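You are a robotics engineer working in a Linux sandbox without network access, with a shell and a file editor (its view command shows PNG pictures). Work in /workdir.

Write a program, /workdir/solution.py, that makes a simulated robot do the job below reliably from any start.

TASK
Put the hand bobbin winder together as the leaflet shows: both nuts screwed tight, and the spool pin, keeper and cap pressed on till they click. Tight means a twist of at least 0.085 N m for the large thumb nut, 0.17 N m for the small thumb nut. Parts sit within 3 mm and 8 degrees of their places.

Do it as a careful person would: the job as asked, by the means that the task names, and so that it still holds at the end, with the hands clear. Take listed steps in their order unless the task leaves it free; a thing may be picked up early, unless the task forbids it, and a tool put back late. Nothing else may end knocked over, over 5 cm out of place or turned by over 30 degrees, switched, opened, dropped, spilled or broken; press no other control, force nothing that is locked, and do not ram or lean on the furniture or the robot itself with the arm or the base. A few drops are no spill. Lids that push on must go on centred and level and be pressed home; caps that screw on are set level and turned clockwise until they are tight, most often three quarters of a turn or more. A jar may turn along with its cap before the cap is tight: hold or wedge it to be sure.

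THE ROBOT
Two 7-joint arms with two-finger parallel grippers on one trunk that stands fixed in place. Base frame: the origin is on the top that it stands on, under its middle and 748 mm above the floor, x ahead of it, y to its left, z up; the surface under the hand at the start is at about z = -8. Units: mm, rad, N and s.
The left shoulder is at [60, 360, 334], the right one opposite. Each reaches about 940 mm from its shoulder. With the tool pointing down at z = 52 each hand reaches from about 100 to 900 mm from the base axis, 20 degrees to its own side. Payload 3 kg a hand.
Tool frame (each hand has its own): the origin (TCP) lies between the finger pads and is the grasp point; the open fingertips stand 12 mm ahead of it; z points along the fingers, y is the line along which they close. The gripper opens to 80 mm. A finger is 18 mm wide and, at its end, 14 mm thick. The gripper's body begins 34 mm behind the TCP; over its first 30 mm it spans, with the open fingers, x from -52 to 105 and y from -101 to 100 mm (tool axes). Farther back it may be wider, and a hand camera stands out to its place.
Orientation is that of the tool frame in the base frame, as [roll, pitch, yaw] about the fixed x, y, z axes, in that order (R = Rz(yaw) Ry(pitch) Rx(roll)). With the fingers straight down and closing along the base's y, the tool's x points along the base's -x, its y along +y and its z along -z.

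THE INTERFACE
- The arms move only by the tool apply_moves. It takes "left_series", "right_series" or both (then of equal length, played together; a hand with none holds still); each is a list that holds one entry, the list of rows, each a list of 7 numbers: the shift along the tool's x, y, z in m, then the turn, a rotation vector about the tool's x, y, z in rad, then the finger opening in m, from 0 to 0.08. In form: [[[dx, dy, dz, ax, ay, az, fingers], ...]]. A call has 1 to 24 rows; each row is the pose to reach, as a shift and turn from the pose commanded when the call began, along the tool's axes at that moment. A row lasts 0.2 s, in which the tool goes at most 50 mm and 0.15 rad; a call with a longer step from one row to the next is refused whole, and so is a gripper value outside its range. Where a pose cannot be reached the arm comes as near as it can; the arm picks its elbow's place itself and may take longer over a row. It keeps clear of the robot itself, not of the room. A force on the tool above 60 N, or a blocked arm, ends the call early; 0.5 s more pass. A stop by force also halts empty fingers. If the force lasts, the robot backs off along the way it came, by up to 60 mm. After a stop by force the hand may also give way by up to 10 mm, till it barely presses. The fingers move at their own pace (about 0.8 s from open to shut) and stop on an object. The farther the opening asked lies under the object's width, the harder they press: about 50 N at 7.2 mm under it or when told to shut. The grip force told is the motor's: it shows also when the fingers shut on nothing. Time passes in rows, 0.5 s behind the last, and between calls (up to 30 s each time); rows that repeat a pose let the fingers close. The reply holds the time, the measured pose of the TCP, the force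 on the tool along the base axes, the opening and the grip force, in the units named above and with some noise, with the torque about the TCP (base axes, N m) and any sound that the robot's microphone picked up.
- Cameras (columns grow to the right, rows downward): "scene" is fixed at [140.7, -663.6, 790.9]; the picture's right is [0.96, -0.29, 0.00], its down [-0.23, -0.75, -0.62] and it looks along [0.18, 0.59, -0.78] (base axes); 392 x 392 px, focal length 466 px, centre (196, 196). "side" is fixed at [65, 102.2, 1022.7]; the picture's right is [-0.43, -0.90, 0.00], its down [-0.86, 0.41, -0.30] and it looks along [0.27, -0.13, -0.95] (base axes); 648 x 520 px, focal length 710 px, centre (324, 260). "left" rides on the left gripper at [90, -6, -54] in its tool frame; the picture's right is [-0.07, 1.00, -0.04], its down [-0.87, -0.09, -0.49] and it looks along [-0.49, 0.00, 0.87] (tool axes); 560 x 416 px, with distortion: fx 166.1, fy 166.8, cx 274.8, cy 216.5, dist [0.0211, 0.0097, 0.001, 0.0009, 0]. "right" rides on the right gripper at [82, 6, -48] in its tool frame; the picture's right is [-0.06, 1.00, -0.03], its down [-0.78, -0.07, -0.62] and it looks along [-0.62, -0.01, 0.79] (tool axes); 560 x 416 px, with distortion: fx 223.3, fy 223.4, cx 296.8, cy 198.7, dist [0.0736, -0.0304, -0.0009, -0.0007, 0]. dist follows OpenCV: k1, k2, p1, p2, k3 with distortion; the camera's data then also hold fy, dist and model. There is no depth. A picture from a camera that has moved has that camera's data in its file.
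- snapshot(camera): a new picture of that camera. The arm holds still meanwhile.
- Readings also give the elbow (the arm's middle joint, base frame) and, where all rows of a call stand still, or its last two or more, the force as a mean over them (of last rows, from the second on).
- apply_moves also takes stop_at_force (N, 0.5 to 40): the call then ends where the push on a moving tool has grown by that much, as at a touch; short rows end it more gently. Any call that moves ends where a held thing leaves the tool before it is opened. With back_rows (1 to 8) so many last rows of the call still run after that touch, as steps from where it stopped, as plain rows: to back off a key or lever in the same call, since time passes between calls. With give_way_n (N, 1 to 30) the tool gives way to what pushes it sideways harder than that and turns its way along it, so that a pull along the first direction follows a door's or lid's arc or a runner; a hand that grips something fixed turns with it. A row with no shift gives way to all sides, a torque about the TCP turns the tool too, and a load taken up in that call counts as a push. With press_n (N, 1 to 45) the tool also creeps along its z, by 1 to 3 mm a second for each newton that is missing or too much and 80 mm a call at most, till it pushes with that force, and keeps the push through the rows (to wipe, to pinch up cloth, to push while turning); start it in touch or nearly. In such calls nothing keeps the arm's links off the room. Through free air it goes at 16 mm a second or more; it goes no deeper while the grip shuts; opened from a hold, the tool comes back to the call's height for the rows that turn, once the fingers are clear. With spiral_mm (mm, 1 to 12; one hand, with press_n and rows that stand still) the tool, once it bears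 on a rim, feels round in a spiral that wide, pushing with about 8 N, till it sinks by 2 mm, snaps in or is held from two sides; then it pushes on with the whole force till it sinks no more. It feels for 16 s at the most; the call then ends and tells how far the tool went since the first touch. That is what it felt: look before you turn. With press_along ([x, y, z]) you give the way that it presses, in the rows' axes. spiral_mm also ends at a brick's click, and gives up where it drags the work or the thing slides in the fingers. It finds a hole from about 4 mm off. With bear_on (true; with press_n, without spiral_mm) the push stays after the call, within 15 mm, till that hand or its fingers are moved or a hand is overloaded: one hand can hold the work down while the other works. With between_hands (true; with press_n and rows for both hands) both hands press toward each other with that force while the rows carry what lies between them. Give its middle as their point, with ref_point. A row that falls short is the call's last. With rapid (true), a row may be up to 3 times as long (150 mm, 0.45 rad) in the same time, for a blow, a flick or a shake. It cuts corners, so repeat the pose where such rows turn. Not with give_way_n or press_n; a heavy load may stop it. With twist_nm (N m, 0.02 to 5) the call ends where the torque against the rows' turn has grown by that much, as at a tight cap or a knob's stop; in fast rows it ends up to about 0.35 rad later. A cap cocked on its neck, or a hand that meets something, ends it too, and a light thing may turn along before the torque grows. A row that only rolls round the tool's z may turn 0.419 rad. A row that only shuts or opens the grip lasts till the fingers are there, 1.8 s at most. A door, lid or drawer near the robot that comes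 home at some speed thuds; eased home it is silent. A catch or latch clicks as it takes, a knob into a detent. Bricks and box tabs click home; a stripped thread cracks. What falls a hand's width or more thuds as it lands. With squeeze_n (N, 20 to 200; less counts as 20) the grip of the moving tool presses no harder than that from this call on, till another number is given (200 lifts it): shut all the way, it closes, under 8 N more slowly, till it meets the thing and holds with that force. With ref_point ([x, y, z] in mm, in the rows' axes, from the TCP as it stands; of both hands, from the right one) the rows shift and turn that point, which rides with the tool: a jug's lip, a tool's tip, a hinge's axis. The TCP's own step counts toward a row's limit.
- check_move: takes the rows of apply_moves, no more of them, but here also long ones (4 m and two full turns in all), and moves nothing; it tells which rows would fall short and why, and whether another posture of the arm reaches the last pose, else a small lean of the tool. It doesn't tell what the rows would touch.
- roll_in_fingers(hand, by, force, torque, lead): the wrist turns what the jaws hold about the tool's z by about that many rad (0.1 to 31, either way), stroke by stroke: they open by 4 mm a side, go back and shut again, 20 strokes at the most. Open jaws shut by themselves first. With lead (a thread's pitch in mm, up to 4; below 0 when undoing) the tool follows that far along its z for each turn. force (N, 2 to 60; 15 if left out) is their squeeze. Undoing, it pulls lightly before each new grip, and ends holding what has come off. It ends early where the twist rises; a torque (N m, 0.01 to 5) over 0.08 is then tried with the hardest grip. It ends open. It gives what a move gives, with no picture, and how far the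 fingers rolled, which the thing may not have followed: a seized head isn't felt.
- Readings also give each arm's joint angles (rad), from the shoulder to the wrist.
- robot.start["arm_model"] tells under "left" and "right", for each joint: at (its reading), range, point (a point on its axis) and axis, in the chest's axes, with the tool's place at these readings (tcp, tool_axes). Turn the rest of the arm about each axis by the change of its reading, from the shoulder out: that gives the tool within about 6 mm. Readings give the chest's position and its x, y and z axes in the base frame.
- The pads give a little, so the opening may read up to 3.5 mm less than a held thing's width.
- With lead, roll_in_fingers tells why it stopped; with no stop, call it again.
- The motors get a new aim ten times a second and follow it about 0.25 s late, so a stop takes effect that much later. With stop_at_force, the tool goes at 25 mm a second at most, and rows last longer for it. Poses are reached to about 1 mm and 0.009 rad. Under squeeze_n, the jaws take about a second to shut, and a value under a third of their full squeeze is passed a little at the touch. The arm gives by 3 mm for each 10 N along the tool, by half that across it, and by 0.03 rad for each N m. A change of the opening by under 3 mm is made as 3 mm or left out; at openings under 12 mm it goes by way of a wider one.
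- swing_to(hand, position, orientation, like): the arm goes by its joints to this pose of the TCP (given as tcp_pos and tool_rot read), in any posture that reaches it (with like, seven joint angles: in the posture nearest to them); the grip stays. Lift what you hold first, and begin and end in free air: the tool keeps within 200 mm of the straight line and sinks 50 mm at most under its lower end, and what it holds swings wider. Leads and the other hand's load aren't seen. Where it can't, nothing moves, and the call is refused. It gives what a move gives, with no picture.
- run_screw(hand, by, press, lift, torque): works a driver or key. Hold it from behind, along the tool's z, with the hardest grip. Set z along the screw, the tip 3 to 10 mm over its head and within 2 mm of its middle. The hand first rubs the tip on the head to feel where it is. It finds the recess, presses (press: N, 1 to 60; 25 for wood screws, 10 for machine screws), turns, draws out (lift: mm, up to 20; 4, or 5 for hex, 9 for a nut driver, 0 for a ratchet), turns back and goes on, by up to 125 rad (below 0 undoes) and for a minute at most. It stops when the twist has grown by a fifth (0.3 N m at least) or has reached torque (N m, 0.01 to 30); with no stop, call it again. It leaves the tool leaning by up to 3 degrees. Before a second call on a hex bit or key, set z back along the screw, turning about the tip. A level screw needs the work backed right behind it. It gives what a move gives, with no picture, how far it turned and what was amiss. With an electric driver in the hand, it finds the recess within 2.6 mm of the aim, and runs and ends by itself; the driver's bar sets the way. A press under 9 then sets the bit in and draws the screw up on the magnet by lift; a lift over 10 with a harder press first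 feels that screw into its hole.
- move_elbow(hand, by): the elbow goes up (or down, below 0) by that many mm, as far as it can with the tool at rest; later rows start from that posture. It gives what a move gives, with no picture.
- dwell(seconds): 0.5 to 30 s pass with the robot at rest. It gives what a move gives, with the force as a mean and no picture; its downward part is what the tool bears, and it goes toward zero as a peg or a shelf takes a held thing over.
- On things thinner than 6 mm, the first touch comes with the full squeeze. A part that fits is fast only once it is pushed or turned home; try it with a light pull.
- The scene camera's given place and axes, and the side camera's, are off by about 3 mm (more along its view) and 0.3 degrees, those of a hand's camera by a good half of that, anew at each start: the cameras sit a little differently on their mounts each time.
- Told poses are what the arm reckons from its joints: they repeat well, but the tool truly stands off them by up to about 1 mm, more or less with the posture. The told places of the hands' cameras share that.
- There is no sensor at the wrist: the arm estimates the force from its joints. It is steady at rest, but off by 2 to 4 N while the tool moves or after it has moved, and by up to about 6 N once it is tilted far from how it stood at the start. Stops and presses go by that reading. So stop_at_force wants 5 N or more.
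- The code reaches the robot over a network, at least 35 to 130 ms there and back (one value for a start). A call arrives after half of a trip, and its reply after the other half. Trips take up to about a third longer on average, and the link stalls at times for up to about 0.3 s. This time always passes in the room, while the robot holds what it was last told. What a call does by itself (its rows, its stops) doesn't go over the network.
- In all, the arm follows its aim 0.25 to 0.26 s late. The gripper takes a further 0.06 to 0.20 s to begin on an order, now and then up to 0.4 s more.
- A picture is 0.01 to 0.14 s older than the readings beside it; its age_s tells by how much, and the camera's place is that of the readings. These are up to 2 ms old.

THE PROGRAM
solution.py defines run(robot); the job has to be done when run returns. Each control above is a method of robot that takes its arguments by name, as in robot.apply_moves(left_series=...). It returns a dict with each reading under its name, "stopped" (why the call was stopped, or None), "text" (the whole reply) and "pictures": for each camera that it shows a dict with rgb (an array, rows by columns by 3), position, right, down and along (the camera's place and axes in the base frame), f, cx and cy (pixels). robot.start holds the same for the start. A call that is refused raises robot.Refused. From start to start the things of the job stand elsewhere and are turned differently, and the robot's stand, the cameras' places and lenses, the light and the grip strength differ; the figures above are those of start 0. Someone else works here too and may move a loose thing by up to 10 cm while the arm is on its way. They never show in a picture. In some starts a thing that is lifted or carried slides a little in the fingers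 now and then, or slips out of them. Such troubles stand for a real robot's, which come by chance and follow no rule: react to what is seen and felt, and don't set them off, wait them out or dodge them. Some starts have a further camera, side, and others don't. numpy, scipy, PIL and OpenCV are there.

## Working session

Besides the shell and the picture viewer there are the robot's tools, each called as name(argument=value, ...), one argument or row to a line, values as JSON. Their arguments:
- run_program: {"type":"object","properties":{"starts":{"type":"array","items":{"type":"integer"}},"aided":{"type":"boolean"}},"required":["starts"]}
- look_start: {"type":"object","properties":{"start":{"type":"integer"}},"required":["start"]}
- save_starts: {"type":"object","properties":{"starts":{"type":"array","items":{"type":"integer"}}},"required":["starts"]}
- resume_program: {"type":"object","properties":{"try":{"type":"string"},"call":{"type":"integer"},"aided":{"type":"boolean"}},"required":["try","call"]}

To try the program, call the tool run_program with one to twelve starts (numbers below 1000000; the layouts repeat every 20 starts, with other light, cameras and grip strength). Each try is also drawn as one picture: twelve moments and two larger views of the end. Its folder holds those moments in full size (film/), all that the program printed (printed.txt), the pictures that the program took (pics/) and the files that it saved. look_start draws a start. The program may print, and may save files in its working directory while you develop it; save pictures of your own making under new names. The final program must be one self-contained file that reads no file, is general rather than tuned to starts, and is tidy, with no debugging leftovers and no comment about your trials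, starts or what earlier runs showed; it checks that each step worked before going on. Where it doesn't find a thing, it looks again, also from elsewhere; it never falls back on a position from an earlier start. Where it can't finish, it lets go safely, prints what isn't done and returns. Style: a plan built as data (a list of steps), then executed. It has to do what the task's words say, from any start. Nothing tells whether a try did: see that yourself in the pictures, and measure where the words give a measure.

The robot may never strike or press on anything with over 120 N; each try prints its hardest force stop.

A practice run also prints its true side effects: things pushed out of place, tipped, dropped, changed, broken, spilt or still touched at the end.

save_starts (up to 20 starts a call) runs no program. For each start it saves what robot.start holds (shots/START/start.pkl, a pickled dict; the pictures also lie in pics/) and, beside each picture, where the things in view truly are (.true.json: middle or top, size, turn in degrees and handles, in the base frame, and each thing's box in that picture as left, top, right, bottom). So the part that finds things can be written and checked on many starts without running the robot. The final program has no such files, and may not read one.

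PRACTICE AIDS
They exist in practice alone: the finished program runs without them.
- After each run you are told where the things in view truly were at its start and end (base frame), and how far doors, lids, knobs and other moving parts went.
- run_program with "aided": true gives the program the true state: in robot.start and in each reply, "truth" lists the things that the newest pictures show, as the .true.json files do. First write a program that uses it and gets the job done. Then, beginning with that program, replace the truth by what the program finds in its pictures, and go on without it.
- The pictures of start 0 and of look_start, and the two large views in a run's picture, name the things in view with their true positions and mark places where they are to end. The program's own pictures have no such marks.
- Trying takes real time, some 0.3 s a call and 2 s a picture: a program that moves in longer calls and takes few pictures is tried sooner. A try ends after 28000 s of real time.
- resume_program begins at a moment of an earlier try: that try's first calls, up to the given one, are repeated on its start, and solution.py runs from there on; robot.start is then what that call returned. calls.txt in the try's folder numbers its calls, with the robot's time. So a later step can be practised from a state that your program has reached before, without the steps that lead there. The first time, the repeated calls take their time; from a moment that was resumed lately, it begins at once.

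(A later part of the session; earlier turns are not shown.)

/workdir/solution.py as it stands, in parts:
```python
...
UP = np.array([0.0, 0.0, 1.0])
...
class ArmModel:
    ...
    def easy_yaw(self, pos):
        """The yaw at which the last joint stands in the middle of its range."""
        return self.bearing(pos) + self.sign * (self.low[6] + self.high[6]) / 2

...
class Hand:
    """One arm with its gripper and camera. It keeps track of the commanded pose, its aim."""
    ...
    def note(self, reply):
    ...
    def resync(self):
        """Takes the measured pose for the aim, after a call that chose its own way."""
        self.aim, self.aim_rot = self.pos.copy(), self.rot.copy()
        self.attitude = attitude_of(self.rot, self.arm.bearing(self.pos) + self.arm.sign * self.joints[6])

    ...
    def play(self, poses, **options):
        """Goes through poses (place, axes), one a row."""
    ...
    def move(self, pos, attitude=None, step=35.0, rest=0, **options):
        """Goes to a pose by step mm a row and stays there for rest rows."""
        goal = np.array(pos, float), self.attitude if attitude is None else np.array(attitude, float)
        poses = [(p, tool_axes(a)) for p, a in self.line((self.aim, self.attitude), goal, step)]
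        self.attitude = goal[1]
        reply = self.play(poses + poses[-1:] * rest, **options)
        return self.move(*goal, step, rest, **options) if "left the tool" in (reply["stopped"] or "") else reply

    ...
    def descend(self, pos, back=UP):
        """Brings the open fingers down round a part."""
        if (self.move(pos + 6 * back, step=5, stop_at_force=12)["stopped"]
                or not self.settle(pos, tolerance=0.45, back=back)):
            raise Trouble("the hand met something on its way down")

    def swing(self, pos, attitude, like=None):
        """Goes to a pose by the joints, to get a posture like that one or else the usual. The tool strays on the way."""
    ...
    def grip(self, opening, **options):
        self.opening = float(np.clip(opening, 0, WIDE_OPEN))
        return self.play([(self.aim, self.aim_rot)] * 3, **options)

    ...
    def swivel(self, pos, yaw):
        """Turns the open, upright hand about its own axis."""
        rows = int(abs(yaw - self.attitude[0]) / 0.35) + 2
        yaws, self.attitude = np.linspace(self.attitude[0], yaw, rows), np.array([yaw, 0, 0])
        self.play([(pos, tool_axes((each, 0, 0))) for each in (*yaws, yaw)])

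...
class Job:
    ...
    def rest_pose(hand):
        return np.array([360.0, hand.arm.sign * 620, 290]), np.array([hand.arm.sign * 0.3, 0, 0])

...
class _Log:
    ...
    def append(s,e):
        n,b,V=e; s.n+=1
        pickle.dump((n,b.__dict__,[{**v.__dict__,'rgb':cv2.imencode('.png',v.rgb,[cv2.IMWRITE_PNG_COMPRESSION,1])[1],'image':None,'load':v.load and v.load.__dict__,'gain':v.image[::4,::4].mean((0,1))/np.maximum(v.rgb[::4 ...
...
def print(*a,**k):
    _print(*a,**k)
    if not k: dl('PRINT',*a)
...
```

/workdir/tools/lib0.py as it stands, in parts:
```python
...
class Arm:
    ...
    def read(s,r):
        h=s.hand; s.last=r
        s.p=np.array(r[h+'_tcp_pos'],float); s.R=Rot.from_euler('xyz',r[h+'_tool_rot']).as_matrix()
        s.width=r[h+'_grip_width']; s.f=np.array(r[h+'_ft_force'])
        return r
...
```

run_program(
  starts=[120,121,123,127,132,135,136,137],
)

```text
start 120: the program ran to its end; ended at 1392 s after 671 calls; force stops 0; side effects: none; picture: runs/034_start120/film.png
truly, at the start (base frame, mm): crank wheel middle [407.0, -228.0, 18.0], turned -138.0 degrees; drive spindle middle [514.0, 28.0, 32.0], turned 117.0 degrees; long-arm bobbin middle [312.0, 328.0, 6.0], turned -178.0 degrees; tension disc middle [390.0, 201.0, 14.0], turned -95.0 degrees; tension disc middle [398.0, 266.0, 14.0], turned -110.0 degrees; tension spring middle [372.0, -394.0, 8.0], turned 97.0 degrees; large spool middle [463.0, 53.0, 30.0], turned -29.0 degrees; large thumb nut middle [297.0, -402.0, 8.0], turned 39.0 degrees; bobbin keeper middle [320.0, 147.0, 8.0], turned 4.0 degrees; small thumb nut middle [305.0, -222.0, 8.0], turned -100.0 degrees; spool pin middle [541.0, 230.0, 7.0], turned -74.0 degrees; spool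 cap middle [442.0, -392.0, 9.0], turned 42.0 degrees; bobbin winder leaflet middle [636.0, -60.0, 124.0], turned -97.0 degrees; project board middle [363.0, -39.0, 5.0], turned -96.0 degrees; winder base middle [331.0, -35.0, 37.0], turned -96.0 degrees
truly, at the end (base frame, mm): crank wheel middle [329.0, -80.0, 51.0], turned -109.0 degrees; drive spindle middle [310.0, -20.0, 52.0], turned 73.0 degrees; long-arm bobbin middle [310.0, -20.0, 68.0], turned 178.0 degrees; tension disc middle [310.0, 44.0, 36.0], turned -98.0 degrees; tension disc middle [310.0, 44.0, 40.0], turned -136.0 degrees; tension spring middle [310.0, 44.0, 50.0], turned 149.0 degrees; large spool middle [373.0, 41.0, 72.0], turned -3.0 degrees; large thumb nut middle [329.0, -81.0, 68.0], turned -92.0 degrees; bobbin keeper middle [310.0, -20.0, 81.0], turned 8.0 degrees; small thumb nut middle [309.0, 44.0, 64.0], turned -153.0 degrees; spool pin middle [373.0, 41.0, 68.0], turned -38.0 degrees; spool cap middle [373.0, 41.0, 109.0], turned 99.0 degrees
The winder is put together.
confirmed 12 real 1677 cpu 71 mem 259

start 121: the program ran to its end; ended at 1455 s after 677 calls; force stops 0; side effects: none; picture: runs/034_start121/film.png
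truly, at the start (base frame, mm): crank wheel middle [388.0, -160.0, 22.0], turned -123.0 degrees; drive spindle middle [441.0, -33.0, 36.0], turned 71.0 degrees; long-arm bobbin middle [290.0, -308.0, 10.0], turned -60.0 degrees; tension disc middle [308.0, 297.0, 19.0], turned 102.0 degrees; tension disc middle [306.0, 362.0, 19.0], turned -69.0 degrees; tension spring middle [430.0, 345.0, 13.0], turned 110.0 degrees; large spool middle [427.0, 208.0, 34.0], turned 139.0 degrees; large thumb nut middle [306.0, -142.0, 12.0], turned -10.0 degrees; bobbin keeper middle [496.0, -318.0, 3.0], turned 2.0 degrees; small thumb nut middle [416.0, 403.0, 12.0], turned -81.0 degrees; spool pin middle [331.0, 468.0, 13.0], turned 82.0 degrees; spool cap middle [346.0, -308.0, 13.0], turned -11.0 degrees; bobbin winder leaflet middle [580.0, 117.0, 128.0], turned -88.0 degrees
truly, at the end (base frame, mm): crank wheel middle [291.0, 9.0, 55.0], turned -160.0 degrees; drive spindle middle [262.0, 66.0, 56.0], turned 163.0 degrees; long-arm bobbin middle [262.0, 66.0, 72.0], turned 1.0 degrees; tension disc middle [252.0, 129.0, 44.0], turned 21.0 degrees; tension disc middle [251.0, 129.0, 40.0], turned 88.0 degrees; tension spring middle [252.0, 130.0, 54.0], turned 10.0 degrees; large spool middle [314.0, 136.0, 76.0], turned 85.0 degrees; large thumb nut middle [291.0, 10.0, 72.0], turned -16.0 degrees; bobbin keeper middle [262.0, 66.0, 85.0], turned 102.0 degrees; small thumb nut middle [252.0, 129.0, 68.0], turned -57.0 degrees; spool pin middle [314.0, 136.0, 71.0], turned 93.0 degrees; spool cap middle [314.0, 136.0, 113.0], turned 13.0 degrees; laundry tub middle [555.0, -840.0, 33.0], turned -84.0 degrees
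The winder is put together.
confirmed 12 real 1851 cpu 60 mem 259

start 123: the program ran to its end; ended at 1408 s after 698 calls; force stops 0; side effects: none; picture: runs/034_start123/film.png
truly, at the start (base frame, mm): crank wheel middle [396.0, -235.0, 28.0], turned -110.0 degrees; drive spindle middle [400.0, 64.0, 42.0], turned -28.0 degrees; long-arm bobbin middle [293.0, 361.0, 15.0], turned 29.0 degrees; tension disc middle [333.0, 253.0, 24.0], turned -84.0 degrees; tension disc middle [333.0, 321.0, 24.0], turned -83.0 degrees; tension spring middle [278.0, 192.0, 17.0], turned 71.0 degrees; large spool middle [470.0, 1.0, 40.0], turned -23.0 degrees; large thumb nut middle [502.0, -258.0, 7.0], turned 18.0 degrees; bobbin keeper middle [497.0, -304.0, 7.0], turned 105.0 degrees; small thumb nut middle [286.0, -172.0, 16.0], turned 51.0 degrees; spool pin middle [472.0, 370.0, 16.0], turned -173.0 degrees; spool cap middle [342.0, -365.0, 18.0], turned -14.0 degrees; bobbin winder leaflet middle [605.0, -1.0, 133.0], turned -91.0 degrees; project board middle [330.0, 2.0, 14.0], turned -91.0 degrees; winder base middle [296.0, 3.0, 47.0], turned -91.0 degrees
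truly, at the end (base frame, mm): crank wheel middle [299.0, -44.0, 61.0], turned -70.0 degrees; drive spindle middle [272.0, 16.0, 63.0], turned -9.0 degrees; long-arm bobbin middle [272.0, 16.0, 80.0], turned 29.0 degrees; tension disc middle [264.0, 81.0, 51.0], turned -50.0 degrees; tension disc middle [264.0, 82.0, 46.0], turned 88.0 degrees; tension spring middle [265.0, 82.0, 61.0], turned 21.0 degrees; large spool middle [331.0, 85.0, 83.0], turned 63.0 degrees; large thumb nut middle [298.0, -45.0, 80.0], turned -22.0 degrees; bobbin keeper middle [272.0, 16.0, 93.0], turned -156.0 degrees; small thumb nut middle [264.0, 82.0, 75.0], turned 16.0 degrees; spool pin middle [330.0, 85.0, 79.0], turned 149.0 degrees; spool cap middle [330.0, 85.0, 122.0], turned 9.0 degrees; laundry tub middle [520.0, -905.0, 38.0], turned -87.0 degrees
The winder is put together.
confirmed 12 real 1636 cpu 74 mem 270

start 127: the program ran to its end; ended at 1333 s after 674 calls; force stops 0; side effects: none; picture: runs/034_start127/film.png
truly, at the start (base frame, mm): crank wheel middle [444.0, -250.0, 21.0], turned 76.0 degrees; drive spindle middle [405.0, 71.0, 35.0], turned 154.0 degrees; long-arm bobbin middle [409.0, -423.0, 8.0], turned 113.0 degrees; tension disc middle [386.0, 180.0, 17.0], turned -111.0 degrees; tension disc middle [392.0, 248.0, 17.0], turned -101.0 degrees; tension spring middle [304.0, 162.0, 11.0], turned 122.0 degrees; large spool middle [483.0, -86.0, 33.0], turned 102.0 degrees; large thumb nut middle [315.0, -231.0, 10.0], turned 68.0 degrees; bobbin keeper middle [286.0, -394.0, 10.0], turned -145.0 degrees; small thumb nut middle [512.0, 257.0, 10.0], turned -131.0 degrees; spool pin middle [349.0, 338.0, 12.0], turned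 106.0 degrees; spool cap middle [339.0, -449.0, 11.0], turned 61.0 degrees; bobbin winder leaflet middle [638.0, -95.0, 126.0], turned -95.0 degrees; project board middle [364.0, -72.0, 7.0], turned -95.0 degrees; winder base middle [330.0, -69.0, 41.0], turned -95.0 degrees
truly, at the end (base frame, mm): crank wheel middle [329.0, -117.0, 55.0], turned 175.0 degrees; drive spindle middle [306.0, -54.0, 56.0], turned 169.0 degrees; long-arm bobbin middle [306.0, -54.0, 73.0], turned -176.0 degrees; tension disc middle [304.0, 12.0, 39.0], turned -124.0 degrees; tension disc middle [303.0, 13.0, 44.0], turned -125.0 degrees; tension spring middle [303.0, 11.0, 54.0], turned 57.0 degrees; large spool middle [369.0, 11.0, 77.0], turned 153.0 degrees; large thumb nut middle [329.0, -117.0, 73.0], turned -18.0 degrees; bobbin keeper middle [306.0, -54.0, 86.0], turned -150.0 degrees; small thumb nut middle [303.0, 12.0, 69.0], turned -29.0 degrees; spool pin middle [369.0, 11.0, 72.0], turned -108.0 degrees; spool cap middle [369.0, 11.0, 116.0], turned 161.0 degrees
The winder is put together.
confirmed 12 real 1593 cpu 60 mem 257

start 132: the program ran to its end; ended at 1266 s after 670 calls; force stops 0; side effects: none; picture: runs/034_start132/film.png
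truly, at the start (base frame, mm): crank wheel middle [421.0, -139.0, 25.0], turned 30.0 degrees; drive spindle middle [425.0, 4.0, 39.0], turned -76.0 degrees; long-arm bobbin middle [314.0, 409.0, 13.0], turned -33.0 degrees; tension disc middle [304.0, 300.0, 21.0], turned 108.0 degrees; tension disc middle [299.0, 366.0, 21.0], turned 79.0 degrees; tension spring middle [238.0, 203.0, 15.0], turned -115.0 degrees; large spool middle [447.0, 96.0, 37.0], turned 58.0 degrees; large thumb nut middle [344.0, -294.0, 14.0], turned -42.0 degrees; bobbin keeper middle [477.0, -242.0, 14.0], turned 54.0 degrees; small thumb nut middle [409.0, -249.0, 14.0], turned 120.0 degrees; spool pin middle [448.0, 310.0, 14.0], turned -58.0 degrees; spool cap middle [318.0, -153.0, 15.0], turned 54.0 degrees; bobbin winder leaflet middle [598.0, 74.0, 130.0], turned -85.0 degrees; project board middle [324.0, 51.0, 12.0], turned -85.0 degrees
truly, at the end (base frame, mm): crank wheel middle [299.0, 1.0, 59.0], turned 128.0 degrees; drive spindle middle [266.0, 58.0, 60.0], turned -103.0 degrees; long-arm bobbin middle [266.0, 58.0, 77.0], turned -145.0 degrees; tension disc middle [253.0, 123.0, 43.0], turned -83.0 degrees; tension disc middle [253.0, 123.0, 48.0], turned -135.0 degrees; tension spring middle [253.0, 122.0, 58.0], turned -153.0 degrees; large spool middle [317.0, 133.0, 80.0], turned 5.0 degrees; large thumb nut middle [299.0, 1.0, 77.0], turned -39.0 degrees; bobbin keeper middle [266.0, 58.0, 90.0], turned 102.0 degrees; small thumb nut middle [253.0, 123.0, 72.0], turned 0.0 degrees; spool pin middle [317.0, 133.0, 76.0], turned 39.0 degrees; spool cap middle [317.0, 133.0, 118.0], turned 98.0 degrees; laundry tub middle [597.0, -834.0, 34.0], turned -81.0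 degrees
The winder is put together.
confirmed 12 real 1484 cpu 58 mem 258

start 135: the program ran to its end; ended at 1277 s after 661 calls; force stops 0; side effects: none; picture: runs/034_start135/film.png
truly, at the start (base frame, mm): crank wheel middle [392.0, -269.0, 19.0], turned -161.0 degrees; drive spindle middle [445.0, -103.0, 32.0], turned 2.0 degrees; long-arm bobbin middle [249.0, -319.0, 6.0], turned -135.0 degrees; tension disc middle [349.0, 196.0, 15.0], turned -105.0 degrees; tension disc middle [355.0, 262.0, 15.0], turned 94.0 degrees; tension spring middle [297.0, -388.0, 9.0], turned 91.0 degrees; large spool middle [458.0, 26.0, 30.0], turned 22.0 degrees; large thumb nut middle [236.0, -387.0, 8.0], turned -128.0 degrees; bobbin keeper middle [343.0, 308.0, 8.0], turned -173.0 degrees; small thumb nut middle [526.0, 177.0, -1.0], turned 175.0 degrees; spool pin middle [425.0, 241.0, 13.0], turned 34.0 degrees; spool cap middle [427.0, -409.0, 9.0], turned -16.0 degrees; bobbin winder leaflet middle [599.0, -73.0, 125.0], turned -95.0 degrees
truly, at the end (base frame, mm): crank wheel middle [292.0, -91.0, 52.0], turned -149.0 degrees; drive spindle middle [271.0, -30.0, 53.0], turned 83.0 degrees; long-arm bobbin middle [271.0, -30.0, 69.0], turned -77.0 degrees; tension disc middle [269.0, 34.0, 37.0], turned -76.0 degrees; tension disc middle [269.0, 35.0, 41.0], turned 158.0 degrees; tension spring middle [270.0, 35.0, 51.0], turned 82.0 degrees; large spool middle [333.0, 33.0, 73.0], turned -35.0 degrees; large thumb nut middle [292.0, -91.0, 70.0], turned -110.0 degrees; bobbin keeper middle [271.0, -30.0, 82.0], turned -179.0 degrees; small thumb nut middle [268.0, 35.0, 65.0], turned 91.0 degrees; spool pin middle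 [332.0, 33.0, 69.0], turned 115.0 degrees; spool cap middle [332.0, 33.0, 110.0], turned 47.0 degrees
The winder is put together.
confirmed 12 real 1565 cpu 55 mem 257

start 136: the program ran to its end; ended at 1373 s after 659 calls; force stops 0; side effects: none; picture: runs/034_start136/film.png
truly, at the start (base frame, mm): crank wheel middle [452.0, -194.0, 19.0], turned -46.0 degrees; drive spindle middle [485.0, -44.0, 33.0], turned 142.0 degrees; long-arm bobbin middle [287.0, 272.0, 6.0], turned 84.0 degrees; tension disc middle [343.0, 274.0, 15.0], turned 100.0 degrees; tension disc middle [337.0, 342.0, 15.0], turned 85.0 degrees; tension spring middle [453.0, -348.0, 9.0], turned 101.0 degrees; large spool middle [456.0, 126.0, 31.0], turned -160.0 degrees; large thumb nut middle [309.0, -210.0, 8.0], turned -58.0 degrees; bobbin keeper middle [403.0, 426.0, 8.0], turned -62.0 degrees; small thumb nut middle [312.0, -336.0, 8.0], turned 79.0 degrees; spool pin middle [487.0, 360.0, 9.0], turned 42.0 degrees; spool cap middle [513.0, -312.0, 9.0], turned 129.0 degrees; bobbin winder leaflet middle [638.0, 45.0, 124.0], turned -85.0 degrees; project board middle [364.0, 22.0, 5.0], turned -85.0 degrees; winder base middle [330.0, 19.0, 39.0], turned -85.0 degrees
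truly, at the end (base frame, mm): crank wheel middle [338.0, -28.0, 53.0], turned -15.0 degrees; drive spindle middle [305.0, 29.0, 54.0], turned -150.0 degrees; long-arm bobbin middle [305.0, 29.0, 71.0], turned 59.0 degrees; tension disc middle [291.0, 94.0, 42.0], turned -166.0 degrees; tension disc middle [291.0, 94.0, 37.0], turned 165.0 degrees; tension spring middle [291.0, 95.0, 52.0], turned 162.0 degrees; large spool middle [357.0, 104.0, 75.0], turned -136.0 degrees; large thumb nut middle [338.0, -29.0, 71.0], turned -75.0 degrees; bobbin keeper middle [305.0, 29.0, 84.0], turned -104.0 degrees; small thumb nut middle [291.0, 94.0, 67.0], turned -78.0 degrees; spool pin middle [356.0, 105.0, 70.0], turned 87.0 degrees; spool cap middle [356.0, 105.0, 114.0], turned -180.0 degrees
The winder is put together.
confirmed 12 real 1737 cpu 53 mem 258

start 137: the program ran to its end; ended at 1246 s after 628 calls; force stops 11, the hardest at 93 N; side effects: none; picture: runs/034_start137/film.png
truly, at the start (base frame, mm): crank wheel middle [391.0, -175.0, 18.0], turned 102.0 degrees; drive spindle middle [497.0, 75.0, 32.0], turned 160.0 degrees; long-arm bobbin middle [475.0, 340.0, 5.0], turned -87.0 degrees; tension disc middle [373.0, 293.0, 14.0], turned -80.0 degrees; tension disc middle [379.0, 360.0, 14.0], turned -84.0 degrees; tension spring middle [464.0, 437.0, 8.0], turned -65.0 degrees; large spool middle [452.0, 119.0, 30.0], turned -67.0 degrees; large thumb nut middle [400.0, -338.0, 7.0], turned 144.0 degrees; bobbin keeper middle [238.0, -236.0, 7.0], turned -75.0 degrees; small thumb nut middle [237.0, -293.0, 7.0], turned -49.0 degrees; spool pin middle [344.0, 449.0, 8.0], turned 127.0 degrees; spool cap middle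 [310.0, -205.0, 8.0], turned 91.0 degrees; bobbin winder leaflet middle [622.0, 3.0, 123.0], turned -95.0 degrees; project board middle [352.0, 46.0, 4.0], turned -95.0 degrees; winder base middle [319.0, 48.0, 37.0], turned -95.0 degrees
truly, at the end (base frame, mm): crank wheel middle [307.0, 1.0, 51.0], turned -157.0 degrees; drive spindle middle [294.0, 65.0, 53.0], turned 102.0 degrees; long-arm bobbin middle [294.0, 65.0, 69.0], turned -117.0 degrees; tension disc middle [302.0, 129.0, 41.0], turned -106.0 degrees; tension disc middle [301.0, 130.0, 36.0], turned -64.0 degrees; tension spring middle [302.0, 129.0, 51.0], turned -126.0 degrees; large spool middle [365.0, 120.0, 73.0], turned -95.0 degrees; large thumb nut middle [308.0, 0.0, 70.0], turned 147.0 degrees; bobbin keeper middle [294.0, 65.0, 82.0], turned -46.0 degrees; small thumb nut middle [302.0, 130.0, 65.0], turned -59.0 degrees; spool pin middle [366.0, 119.0, 68.0], turned 88.0 degrees; spool cap middle [366.0, 119.0, 111.0], turned 119.0 degrees; laundry tub middle [474.0, -873.0, 25.0], turned -91.0 degrees
The winder is put together.
confirmed 12 real 1586 cpu 52 mem 256
```

```bash
cd /workdir && cp -r src old/src_034; grep -n "passed its limit\|force stop\|above 60\|overload" runs/034_start137/dev.txt | head -3 | cut -c1-300;  sed -n '/STEP large thumb/,/STEP drive/p' runs/034_start137/dev.txt | sed 's/  */ /g' | cut -c1-330 | head -50
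```

```text
163: 919 #443     apply_moves left {'squeeze_n': 200} [300.7, 128.7, 73.6] F [1.5, -1.8, -1.8] M 0.13 w 22.8 stopped in row 3 (left hand): the force on the tool passed its limit at 83 N (the readings are from after the stop); the commanded pose is now the measured one
164: 921 #444     apply_moves left {'twist_nm': 0.401} [300.4, 128.8, 72.7] F [1.8, -0.7, -1.2] M 0.12 w 22.8 stopped in row 1 (left hand): the force on the tool passed its limit at 88 N (the readings are from after the stop); the commanded pose is now the measured one
165: 922 #445     apply_moves left  [300.6, 128.8, 71.5] F [0.9, -1.9, 0.4] M 0.04 w 32.6 stopped in row 1 (left hand): the force on the tool passed its limit at 87 N (the readings are from after the stop); the commanded pose is now the measured one
 173 #100 STEP large thumb nut
 180 #107 follow 8 large thumb nut [ 399.82 -338.22 6.93] [ 0.56 0.31 -0.48] ax [0. 0. 1.] q 0.80 
 180 #107 stance right [ 400.38 -337.9 14.63] [ 0.85 -0. 0. ] cost 1.3
 189 #112 apply_moves right {'squeeze_n': 200.0} [400.0, -338.0, 14.7] F [0.8, -2.1, 0.8] M 0.07 w 26.7 
 189 #112 held [-0.37 -0. 14.94] tilt -0.003
 197 #116 swing_to right [309.3, 59.8, 134.5] F [-0.7, -1.9, 0.3] M -0.04 w 26.7 
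 199 #120 fit 9 locate_base base d [ 0.09 -0.09 -0.08] w [ 0. 0. -0.07] q 0.91 s 0.9559
 199 #120 sight_load 10 [0. 0. 0.]
 204 #122 apply_moves right [319.0, 0.2, 83.6] F [-0.3, 0.0, 1.5] M 0.16 w 26.7 stopped by force
 204 #122 lowered [50.37 3.96 72.12] rest 73 [ 1.74 -0.01 0. ]
 222 #129 roll_in_fingers right [318.4, 0.8, 81.2] F [0.2, -1.2, 1.6] M 0.13 w 42.1 fingers rolled: 3.002 | strokes: 2
 234 #131 roll_in_fingers right [318.7, 0.6, 80.9] F [-0.7, 0.9, 1.7] M 0.05 w 42.0 fingers rolled: 3.002 | strokes: 2
 246 #133 roll_in_fingers right [318.9, 0.7, 80.8] F [0.2, -2.1, 2.3] M 0.04 w 41.9 fingers rolled: 3.002 | strokes: 2
 258 #135 roll_in_fingers right [319.2, 1.3, 81.3] F [1.3, -3.7, 1.4] M 0.11 w 42.0 fingers rolled: 3.002 | strokes: 2
 270 #137 roll_in_fingers right [318.7, 0.9, 81.0] F [-0.4, -1.7, 1.5] M 0.09 w 42.2 fingers rolled: 3.002 | strokes: 2
 282 #139 roll_in_fingers right [318.6, 1.2, 81.0] F [0.4, -2.1, 1.9] M 0.09 w 42.2 fingers rolled: 3.002 | strokes: 2
 294 #141 roll_in_fingers right [319.1, 0.8, 81.0] F [-1.8, -0.9, 1.4] M 0.23 w 41.9 fingers rolled: 3.002 | strokes: 2
 306 #143 roll_in_fingers right [319.3, 0.6, 80.8] F [0.7, -2.1, 1.3] M 0.08 w 41.9 fingers rolled: 3.002 | strokes: 2
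 318 #145 roll_in_fingers right [319.2, 0.9, 80.9] F [-0.1, -1.8, -0.5] M 0.05 w 41.9 fingers rolled: 3.002 | strokes: 2
 330 #147 roll_in_fingers right [319.1, 0.9, 80.7] F [-0.7, -1.1, -0.3] M 0.0 w 42.1 fingers rolled: 3.002 | strokes: 2
 350 #149 roll_in_fingers right [318.7, 0.8, 81.5] F [-0.2, -3.1, 0.6] M 0.13 w 43.0 fingers rolled: 1.885 | strokes: 3 | stopped: the twist at the wrist rose to the torque asked for
 353 #151 apply_moves right {'squeeze_n': 200} [319.3, 0.9, 81.2] F [0.0, -2.2, 1.8] M 0.13 w 26.4 
 355 #152 apply_moves right {'twist_nm': 0.2905} [319.2, 0.9, 81.2] F [-0.9, -2.9, 1.9] M 0.17 w 26.4 stopped in row 8 (right hand): the torque grew by the amount asked; the commanded pose is now the measured one
 359 #155 apply_moves right {'squeeze_n': 200} [319.3, 1.0, 82.4] F [0.8, -2.5, 3.2] M 0.16 w 26.4 
 360 #156 apply_moves right {'twist_nm': 0.2905} [319.2, 1.0, 82.4] F [1.0, -3.0, 2.0] M 0.19 w 26.3 stopped in row 4 (right hand): the torque grew by the amount asked; the commanded pose is now the measured one
 368 #161 swing_to right [309.4, 59.8, 119.6] F [-0.1, -1.8, 1.3] M 0.12 w 80.0 
 369 #164 fit 11 locate_base base d [ 2.96 -0.02 -0.2 ] w [ 0. 0. -5.76] q 0.90 s 0.9561
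 369 #164 fit 12 <genexpr> large thumb nut d [-0.14 -0.26 0.84] w [0. 0. 0.] q 0.81 
 369 #164 STEP drive spindle
```

```bash
cd /workdir && sed -n '/STEP small thumb/,/STEP spool pin/p' runs/034_start137/dev.txt | sed 's/  */ /g; s/(the readings.*//; s/; the commanded.*//' | cut -c1-260
```

```text
 712 #388 STEP small thumb nut
 720 #395 follow 50 small thumb nut [ 236.5 -293.41 6.52] [0.31 0.1 0.42] ax [0. 0. 1.] q 0.86 
 720 #395 stance left [ 236.81 -293.31 16.07] [-2.09 -0. 0. ] cost 2.0
 732 #400 apply_moves left {'squeeze_n': 200.0} [237.1, -293.1, 16.2] F [0.9, -1.1, -0.4] M -0.04 w 22.5 
 732 #400 held [-0.3 -0. 15.95] tilt 0.002
 741 #407 fit 51 locate_base base d [ 0.14 -0.54 -0.43] w [0. 0. 0.03] q 0.91 s 0.9580
 741 #407 sight_load 52 [0. 0. 0.]
 750 #411 apply_moves left [300.4, 129.3, 79.9] F [1.5, -0.6, 1.5] M -0.02 w 22.5 stopped by force
 750 #411 lowered [-80.02 -34.56 67.34] rest 67 [-1.55 0. 0. ]
 765 #417 roll_in_fingers left [299.7, 129.3, 72.7] F [2.1, -3.2, -0.4] M -0.2 w 36.1 fingers rolled: 3.002 | strokes: 2
 777 #419 roll_in_fingers left [300.4, 129.4, 73.5] F [2.3, -1.1, -0.2] M -0.14 w 37.4 fingers rolled: 3.002 | strokes: 2
 789 #421 roll_in_fingers left [300.9, 130.0, 74.0] F [1.3, -1.6, -0.5] M -0.07 w 37.4 fingers rolled: 3.002 | strokes: 2
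 801 #423 roll_in_fingers left [300.3, 129.6, 72.4] F [1.6, -0.1, 0.2] M -0.08 w 37.3 fingers rolled: 3.002 | strokes: 2
 813 #425 roll_in_fingers left [300.7, 129.4, 73.5] F [1.2, -0.1, -0.8] M 0.02 w 37.1 fingers rolled: 3.002 | strokes: 2
 825 #427 roll_in_fingers left [300.0, 128.7, 73.1] F [0.6, -0.3, 0.1] M 0.02 w 36.3 fingers rolled: 3.002 | strokes: 2
 837 #429 roll_in_fingers left [300.4, 129.1, 73.2] F [1.5, -1.0, -0.9] M -0.04 w 36.3 fingers rolled: 3.002 | strokes: 2
 848 #431 roll_in_fingers left [301.6, 128.4, 73.5] F [0.1, -0.9, -0.7] M -0.2 w 37.6 fingers rolled: 3.002 | strokes: 2
 861 #433 roll_in_fingers left [302.7, 130.2, 73.6] F [1.2, -0.6, -0.6] M -0.01 w 37.6 fingers rolled: 3.002 | strokes: 2
 873 #435 roll_in_fingers left [300.4, 129.7, 73.4] F [0.6, -1.2, -1.0] M 0.08 w 36.1 fingers rolled: 3.002 | strokes: 2
 885 #437 roll_in_fingers left [300.1, 130.5, 73.9] F [0.7, -2.6, -0.6] M -0.09 w 36.1 fingers rolled: 3.002 | strokes: 2
 896 #439 roll_in_fingers left [300.1, 129.1, 72.8] F [1.5, 0.2, 0.2] M -0.06 w 36.0 fingers rolled: 3.002 | strokes: 2
 916 #441 roll_in_fingers left [301.4, 128.9, 73.5] F [1.6, -0.6, 1.5] M -0.12 w 37.1 fingers rolled: 2.251 | strokes: 3 | stopped: the twist at the wrist rose to the torque asked for
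 919 #443 apply_moves left {'squeeze_n': 200} [300.7, 128.7, 73.6] F [1.5, -1.8, -1.8] M 0.13 w 22.8 stopped in row 3 (left hand): the force on the tool passed its limit at 83 N 
 921 #444 apply_moves left {'twist_nm': 0.401} [300.4, 128.8, 72.7] F [1.8, -0.7, -1.2] M 0.12 w 22.8 stopped in row 1 (left hand): the force on the tool passed its limit at 88 N 
 922 #445 apply_moves left [300.6, 128.8, 71.5] F [0.9, -1.9, 0.4] M 0.04 w 32.6 stopped in row 1 (left hand): the force on the tool passed its limit at 87 N 
 925 #447 apply_moves left {'squeeze_n': 200} [301.6, 128.3, 73.7] F [6.0, -3.8, -1.8] M -0.09 w 22.8 stopped in row 3 (left hand): the force on the tool passed its limit at 90 N 
 926 #448 apply_moves left {'twist_nm': 0.401} [301.1, 128.4, 73.3] F [3.0, -1.1, -1.5] M 0.15 w 22.8 stopped in row 1 (left hand): the force on the tool passed its limit at 87 N 
 930 #449 apply_moves left [301.3, 128.7, 71.7] F [0.8, -1.3, -1.3] M -0.11 w 32.8 stopped in row 1 (left hand): the force on the tool passed its limit at 83 N 
 944 #451 roll_in_fingers left [300.9, 129.6, 73.5] F [0.7, -1.0, -1.6] M -0.17 w 36.0 fingers rolled: 0.035 | strokes: 2 | stopped: the twist at the wrist rose to the torque asked for
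 948 #453 apply_moves left {'squeeze_n': 200} [301.2, 128.2, 73.3] F [3.3, -1.4, -2.4] M 0.32 w 22.8 stopped in row 3 (left hand): the force on the tool passed its limit at 92 N 
 949 #454 apply_moves left {'twist_nm': 0.401} [301.3, 128.4, 72.7] F [3.2, -0.9, -1.9] M 0.2 w 22.8 stopped in row 1 (left hand): the force on the tool passed its limit at 83 N 
 950 #455 apply_moves left [301.9, 128.6, 71.5] F [1.9, -0.7, 0.1] M 0.03 w 32.6 stopped in row 1 (left hand): the force on the tool passed its limit at 93 N 
 953 #457 apply_moves left {'squeeze_n': 200} [300.9, 128.4, 74.0] F [4.8, -1.6, -1.1] M 0.13 w 22.8 stopped in row 3 (left hand): the force on the tool passed its limit at 84 N 
 954 #458 apply_moves left {'twist_nm': 0.401} [300.6, 128.5, 73.8] F [2.3, -0.4, -1.1] M 0.2 w 22.8 stopped in row 1 (left hand): the force on the tool passed its limit at 78 N 
 960 #462 swing_to left [300.4, 128.8, 101.3] F [2.7, -1.4, -0.2] M -0.09 w 79.7 
 962 #466 fit 53 locate_base base d [-0.56 0.33 -1.82] w [ 0. 0. -1.] q 0.26 s 0.9571
 962 #466 fit 54 locate_base base d [-7.99 -0.18 0.38] w [ 0. 0. -9.03] q 0.87 s 0.9576
 962 #466 fit 55 <genexpr> small thumb nut d [0.01 0.01 0.57] w [0. 0. 0.] q 0.83 
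 962 #466 STEP spool pin
```

```bash
cd /workdir && sed -n '440,445p' runs/034_start137/calls.txt; cat src/[a-g]_*.py > solution.py; cat >> solution.py <<'E'
def run(robot):
    np.set_printoptions(precision=2,suppress=True)
    h=Hand(robot,'left'); print(h.pos,h.attitude,h.joints,h.width); pos=h.pos.copy(); yaw=h.attitude[0]
    def rep(t,r): print(t,r['left_tcp_pos'],r['left_ft_force'],r['left_moment'],r['left_grip_width'],r['left_finger_force'],re.sub(r'.*limit at|\(the read.*','',r['stopped'] or ''))
    for dy in (0,0.3,-0.8):
        h.swivel(pos,yaw+dy)
        for sq in (20,30,40,50,200) if dy==0 else (40,200):
            rep((dy,sq),h.grip(0,squeeze_n=sq)); rep('   hold',h.grip(0)); h.grip(33); h.swivel(pos,yaw+dy)
E
```

```text
440 899.1 s apply_moves
441 916.1 s roll_in_fingers
442 917.3 s apply_moves
443 919.0 s apply_moves
444 920.6 s apply_moves
445 922.3 s apply_moves
```

resume_program(
  try="034_start137",
  call=442,
)

```text
start 137: the program ran to its end; ended at 971 s after 39 calls; force stops 9, the hardest at 104 N; side effects: the hand isn't clear of handwinder disc1; picture: runs/035_start137/film.png
truly, at the start (base frame, mm): crank wheel middle [391.0, -175.0, 18.0], turned 102.0 degrees; drive spindle middle [497.0, 75.0, 32.0], turned 160.0 degrees; long-arm bobbin middle [475.0, 340.0, 5.0], turned -87.0 degrees; tension disc middle [373.0, 293.0, 14.0], turned -80.0 degrees; tension disc middle [379.0, 360.0, 14.0], turned -84.0 degrees; tension spring middle [464.0, 437.0, 8.0], turned -65.0 degrees; large spool middle [452.0, 119.0, 30.0], turned -67.0 degrees; large thumb nut middle [400.0, -338.0, 7.0], turned 144.0 degrees; bobbin keeper middle [238.0, -236.0, 7.0], turned -75.0 degrees; small thumb nut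 middle [237.0, -293.0, 7.0], turned -49.0 degrees; spool pin middle [344.0, 449.0, 8.0], turned 127.0 degrees; spool cap middle [310.0, -205.0, 8.0], turned 91.0 degrees; bobbin winder leaflet middle [622.0, 3.0, 123.0], turned -95.0 degrees; project board middle [352.0, 46.0, 4.0], turned -95.0 degrees; winder base middle [319.0, 48.0, 37.0], turned -95.0 degrees
truly, at the end (base frame, mm): crank wheel middle [316.0, 0.0, 51.0], turned -153.0 degrees; drive spindle middle [298.0, 64.0, 53.0], turned 106.0 degrees; long-arm bobbin middle [298.0, 64.0, 69.0], turned -113.0 degrees; tension disc middle [301.0, 128.0, 41.0], turned -102.0 degrees; tension disc middle [300.0, 129.0, 36.0], turned -60.0 degrees; tension spring middle [301.0, 129.0, 51.0], turned -122.0 degrees; large spool middle [452.0, 119.0, 30.0], turned -67.0 degrees; large thumb nut middle [316.0, 0.0, 70.0], turned 151.0 degrees; bobbin keeper middle [298.0, 64.0, 82.0], turned -42.0 degrees; small thumb nut middle [301.0, 129.0, 65.0], turned -55.0 degrees; spool pin middle [344.0, 449.0, 8.0], turned 128.0 degrees; spool cap middle [310.0, -205.0, 8.0], turned 91.0 degrees; winder base middle [320.0, 48.0, 37.0], turned -100.0 degrees; project board middle [352.0, 46.0, 4.0], turned -95.0 degrees; bobbin winder leaflet middle [622.0, 3.0, 123.0], turned -95.0 degrees; laundry tub middle [474.0, -873.0, 25.0], turned -91.0 degrees
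[301.2 128.6  73.1] [-1.54 -0.    0.  ] [ 0.27  0.07  0.45  2.91 -0.17  0.17 -0.66] 37.1
(0, 20) [301.2, 128.6, 73.1] [0.9, 0.2, -0.9] [-0.03, -0.07, -0.11] 23.1 17.4 
   hold [301.2, 128.6, 73.1] [1.0, 0.0, -1.2] [-0.02, -0.14, -0.08] 23.1 17.6 
(0, 30) [300.9, 128.7, 73.0] [0.4, 0.2, -0.9] [-0.16, -0.42, -0.21] 23.0 28.9 
   hold [300.9, 128.8, 73.0] [2.8, -2.0, -0.1] [-0.25, 0.53, 0.09] 23.0 29.5 
(0, 40) [300.6, 129.0, 72.9] [-3.0, 2.6, 10.8] [-0.01, -0.13, -0.26] 22.9 34.9 
   hold [300.7, 129.1, 72.8] [0.1, 0.8, 0.5] [-0.08, -0.41, -0.2] 22.9 35.5 
(0, 50) [301.2, 128.8, 73.6] [2.8, -1.4, -2.5] [0.04, -0.04, 0.12] 22.8 47.2  71 N 
   hold [301.3, 128.7, 73.1] [4.7, -3.3, 0.1] [-0.1, 0.11, -0.15] 22.8 47.0  66 N 
(0, 200) [301.1, 128.8, 73.2] [3.9, -1.2, -4.3] [0.14, 0.1, 0.07] 22.8 61.8  88 N 
   hold [300.9, 128.8, 72.8] [2.2, -1.4, -2.2] [0.29, -0.21, 0.22] 22.8 61.1  81 N 
(0.3, 40) [300.7, 128.8, 74.0] [0.7, -2.3, -0.5] [-0.08, 0.36, 0.11] 22.9 36.7 
   hold [300.8, 128.8, 73.6] [2.2, -2.7, -1.1] [-0.05, 0.58, 0.25] 22.9 36.1 
(0.3, 200) [300.6, 128.1, 73.1] [0.7, -0.2, 0.0] [-0.34, 0.59, 0.01] 22.8 61.8  87 N 
   hold [300.5, 128.2, 72.9] [0.6, -1.2, 0.0] [-0.23, 0.51, -0.02] 22.8 62.1  85 N 
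(-0.8, 40) [300.6, 128.9, 73.0] [4.1, -3.8, -0.1] [0.19, 0.37, -0.08] 22.9 35.2 
   hold [300.6, 128.9, 73.0] [2.0, -1.6, 1.1] [0.77, 0.29, -0.22] 22.9 35.6 
(-0.8, 200) [300.2, 129.0, 72.9] [1.5, -2.8, -0.7] [0.01, 0.29, 0.07] 22.8 61.7 
   hold [300.5, 128.8, 72.8] [3.3, -3.0, -3.0] [0.42, 0.09, 0.15] 22.8 62.1
```

```bash
cd /workdir; cat src/[a-g]_*.py > solution.py; cat >> solution.py <<'E'
def run(robot):
    np.set_printoptions(precision=2,suppress=True)
    h=Hand(robot,'left'); pos=h.pos.copy(); yaw=h.attitude[0]
    def test(t,h,sq=200):
        R=[h.grip(0,squeeze_n=sq)]+[h.play([(h.aim,h.aim_rot)]) for _ in range(5)]
        M=np.array([r[h.side+'_moment'] for r in R]); R.append(h.grip(33))
        print(t,h.joints,'M std',M.std(0),[int(x) for r in R for x in re.findall(r'limit at (\d+)',r['stopped'] or '')]); h.resync()
    for dy in (0,0.8,1.5,-0.8,-1.5):
        h.swivel(pos,yaw+dy); test(('yaw',dy),h)
    for dz in (2,4,7,-2):
        h.swivel(pos+dz*UP,yaw); test(('dz',dz),h)
    for dx in (3,-3):
        h.swivel(pos+dx*h.rot[:,0],yaw); test(('dx',dx),h)
    h.swivel(pos,yaw); h.move(pos+100*UP); h.move(*Job.rest_pose(h))
    h=Hand(robot,'right'); h.opening=33; yaw=h.arm.easy_yaw(pos); h.swing(*Job.rest_pose(h)); h.move(pos+120*UP,(yaw,0,0)); h.move(pos+30*UP); h.descend(pos)
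    for dy in (0,0.8,-0.8):
        h.swivel(pos,yaw+dy); test(('right',dy),h)
E
```

```text
(no output)
```

resume_program(
  try="034_start137",
  call=442,
)

```text
start 137: the program ran to its end; ended at 1080 s after 122 calls; force stops 50, the hardest at 123 N; side effects: the hand isn't clear of handwinder disc1; picture: runs/036_start137/film.png
truly, at the start (base frame, mm): crank wheel middle [391.0, -175.0, 18.0], turned 102.0 degrees; drive spindle middle [497.0, 75.0, 32.0], turned 160.0 degrees; long-arm bobbin middle [475.0, 340.0, 5.0], turned -87.0 degrees; tension disc middle [373.0, 293.0, 14.0], turned -80.0 degrees; tension disc middle [379.0, 360.0, 14.0], turned -84.0 degrees; tension spring middle [464.0, 437.0, 8.0], turned -65.0 degrees; large spool middle [452.0, 119.0, 30.0], turned -67.0 degrees; large thumb nut middle [400.0, -338.0, 7.0], turned 144.0 degrees; bobbin keeper middle [238.0, -236.0, 7.0], turned -75.0 degrees; small thumb nut middle [237.0, -293.0, 7.0], turned -49.0 degrees; spool pin middle [344.0, 449.0, 8.0], turned 127.0 degrees; spool cap middle [310.0, -205.0, 8.0], turned 91.0 degrees; bobbin winder leaflet middle [622.0, 3.0, 123.0], turned -95.0 degrees; project board middle [352.0, 46.0, 4.0], turned -95.0 degrees; winder base middle [319.0, 48.0, 37.0], turned -95.0 degrees
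truly, at the end (base frame, mm): crank wheel middle [305.0, -1.0, 51.0], turned -157.0 degrees; drive spindle middle [293.0, 64.0, 53.0], turned 100.0 degrees; long-arm bobbin middle [293.0, 64.0, 69.0], turned -118.0 degrees; tension disc middle [301.0, 128.0, 41.0], turned -107.0 degrees; tension disc middle [301.0, 129.0, 36.0], turned -65.0 degrees; tension spring middle [301.0, 129.0, 51.0], turned -127.0 degrees; large spool middle [452.0, 119.0, 30.0], turned -67.0 degrees; large thumb nut middle [305.0, -1.0, 70.0], turned 146.0 degrees; bobbin keeper middle [293.0, 64.0, 82.0], turned -48.0 degrees; small thumb nut middle [301.0, 129.0, 65.0], turned -56.0 degrees; spool pin middle [344.0, 449.0, 9.0], turned 127.0 degrees; spool cap middle [310.0, -206.0, 8.0], turned 91.0 degrees; winder base middle [313.0, 47.0, 37.0], turned -105.0 degrees; project board middle [353.0, 45.0, 4.0], turned -95.0 degrees; bobbin winder leaflet middle [622.0, 3.0, 123.0], turned -95.0 degrees
('yaw', 0) [ 0.25  0.07  0.47  2.93 -0.09  0.13 -0.7 ] M std [0.12 0.22 0.13] [85, 81, 92, 122, 88, 113]
('yaw', 0.8) [ 0.36  0.07  0.38  2.91 -0.02  0.16  0.02] M std [0.47 0.39 0.12] [86, 96, 114, 123, 109, 119]
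('yaw', 1.5) [ 0.46  0.06  0.28  2.92 -0.05  0.16  0.75] M std [0.39 0.22 0.11] [64, 68]
('yaw', -0.8) [ 0.18  0.07  0.52  2.92 -0.23  0.15 -1.41] M std [0.39 0.38 0.09] [61, 64, 60, 65, 63, 60]
('yaw', -1.5) [ 0.05  0.08  0.64  2.92 -0.24  0.16 -2.12] M std [0.22 0.18 0.09] [67]
('dz', 2) [ 0.23  0.07  0.5   2.92 -0.08  0.16 -0.73] M std [0.24 0.45 0.19] [90, 82, 88, 79, 76]
('dz', 4) [ 0.24  0.05  0.48  2.92 -0.13  0.18 -0.69] M std [0.22 0.51 0.17] [75, 67, 76, 60]
('dz', 7) [ 0.24  0.03  0.5   2.92 -0.08  0.19 -0.72] M std [0.23 0.33 0.15] [71, 71]
('dz', -2) [ 0.23  0.09  0.47  2.92 -0.16  0.14 -0.67] M std [0.13 0.35 0.15] [72, 73, 78, 80, 71, 82]
('dx', 3) [ 0.23  0.07  0.49  2.92 -0.12  0.17 -0.7 ] M std [0.19 0.2  0.08] [78, 76, 66, 70, 60, 61]
('dx', -3) [ 0.24  0.08  0.47  2.91 -0.16  0.15 -0.66] M std [0.2  0.53 0.17] [75, 73, 74, 79, 116, 92]
('right', 0) [ 0.54  0.51  0.53  2.21 -0.51  0.54 -0.43] M std [0.23 0.16 0.08] []
('right', 0.8) [ 0.4   0.58  0.67  2.19 -0.66  0.59 -1.14] M std [0.16 0.14 0.02] []
('right', -0.8) [ 0.7   0.48  0.38  2.22 -0.36  0.5   0.27] M std [0.21 0.27 0.12] []
```

```bash
cd /workdir; cat src/[a-g]_*.py > solution.py; cat >> solution.py <<'E'
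def run(robot):
    np.set_printoptions(precision=2,suppress=True)
    h=Hand(robot,'left'); pos=h.pos.copy(); yaw=h.attitude[0]
    for sq in (200,45,20):
        out=[]
        for dy in (0,0.4,0.8,0,0.4,0.8):
            h.swivel(pos,yaw+dy); h.grip(33,squeeze_n=sq)
            t=h.time; r=h.note(robot.roll_in_fingers(hand='left',by=0.15,force=40,torque=0.3,lead=1.0)); h.opening=h.width; h.resync()
            out.append((re.findall(r'rolled: ([\d.]+)',r['text']),'rose' in r['text'],re.findall(r'limit at (\d+)',r['text']),round(h.time-t)))
        print(sq,out)
    for sq in (45,40,35):
        out=[]
        for dy in (0,0.8,0,0.8):
            h.swivel(pos,yaw+dy)
            R=[h.grip(0,squeeze_n=sq)]+[h.play([(h.aim,h.aim_rot)]) for _ in range(3)]; f=R[-1]['left_finger_force']; R.append(h.grip(33)); h.resync()
            out.append((f,[int(x) for r in R for x in re.findall(r'limit at (\d+)',r['stopped'] or '')]))
        print('hold',sq,out)
E
```

```text
(no output)
```

resume_program(
  try="034_start137",
  call=442,
)

```text
start 137: the program ran to its end; ended at 1154 s after 126 calls; force stops 0; side effects: the hand isn't clear of handwinder disc1; picture: runs/037_start137/film.png
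truly, at the start (base frame, mm): crank wheel middle [391.0, -175.0, 18.0], turned 102.0 degrees; drive spindle middle [497.0, 75.0, 32.0], turned 160.0 degrees; long-arm bobbin middle [475.0, 340.0, 5.0], turned -87.0 degrees; tension disc middle [373.0, 293.0, 14.0], turned -80.0 degrees; tension disc middle [379.0, 360.0, 14.0], turned -84.0 degrees; tension spring middle [464.0, 437.0, 8.0], turned -65.0 degrees; large spool middle [452.0, 119.0, 30.0], turned -67.0 degrees; large thumb nut middle [400.0, -338.0, 7.0], turned 144.0 degrees; bobbin keeper middle [238.0, -236.0, 7.0], turned -75.0 degrees; small thumb nut middle [237.0, -293.0, 7.0], turned -49.0 degrees; spool pin middle [344.0, 449.0, 8.0], turned 127.0 degrees; spool cap middle [310.0, -205.0, 8.0], turned 91.0 degrees; bobbin winder leaflet middle [622.0, 3.0, 123.0], turned -95.0 degrees; project board middle [352.0, 46.0, 4.0], turned -95.0 degrees; winder base middle [319.0, 48.0, 37.0], turned -95.0 degrees
truly, at the end (base frame, mm): crank wheel middle [196.0, 201.0, 48.0], turned 75.0 degrees; drive spindle middle [255.0, 172.0, 52.0], turned -25.0 degrees; long-arm bobbin middle [254.0, 172.0, 69.0], turned 116.0 degrees; tension disc middle [303.0, 128.0, 43.0], turned 127.0 degrees; tension disc middle [304.0, 128.0, 39.0], turned 169.0 degrees; tension spring middle [303.0, 128.0, 53.0], turned 107.0 degrees; large spool middle [452.0, 119.0, 30.0], turned -67.0 degrees; large thumb nut middle [195.0, 201.0, 66.0], turned 20.0 degrees; bobbin keeper middle [253.0, 173.0, 82.0], turned -173.0 degrees; small thumb nut middle [302.0, 128.0, 68.0], turned 156.0 degrees; spool cap middle [310.0, -205.0, 8.0], turned 91.0 degrees; winder base middle [230.0, 166.0, 36.0], turned 129.0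 degrees; project board middle [352.0, 46.0, 4.0], turned -95.0 degrees; bobbin winder leaflet middle [622.0, 3.0, 123.0], turned -95.0 degrees; laundry tub middle [474.0, -873.0, 25.0], turned -91.0 degrees
200 [(['0.0'], True, [], 12), (['0.157'], False, [], 5), (['0.157'], False, [], 5), (['0.157'], False, [], 5), (['0.157'], False, [], 5), (['0.157'], False, [], 5)]
45 [(['0.157'], False, [], 5), (['0.157'], False, [], 5), (['0.157'], False, [], 5), (['0.157'], False, [], 5), (['0.157'], False, [], 5), (['0.157'], False, [], 5)]
20 [(['0.157'], False, [], 5), (['0.157'], False, [], 5), (['0.157'], False, [], 5), (['0.157'], False, [], 5), (['0.157'], False, [], 5), (['0.157'], False, [], 5)]
hold 45 [(37.6, []), (41.2, []), (35.9, []), (41.7, [])]
hold 40 [(36.3, []), (36.7, []), (35.8, []), (36.6, [])]
hold 35 [(29.8, []), (36.5, []), (36.5, []), (36.4, [])]
```

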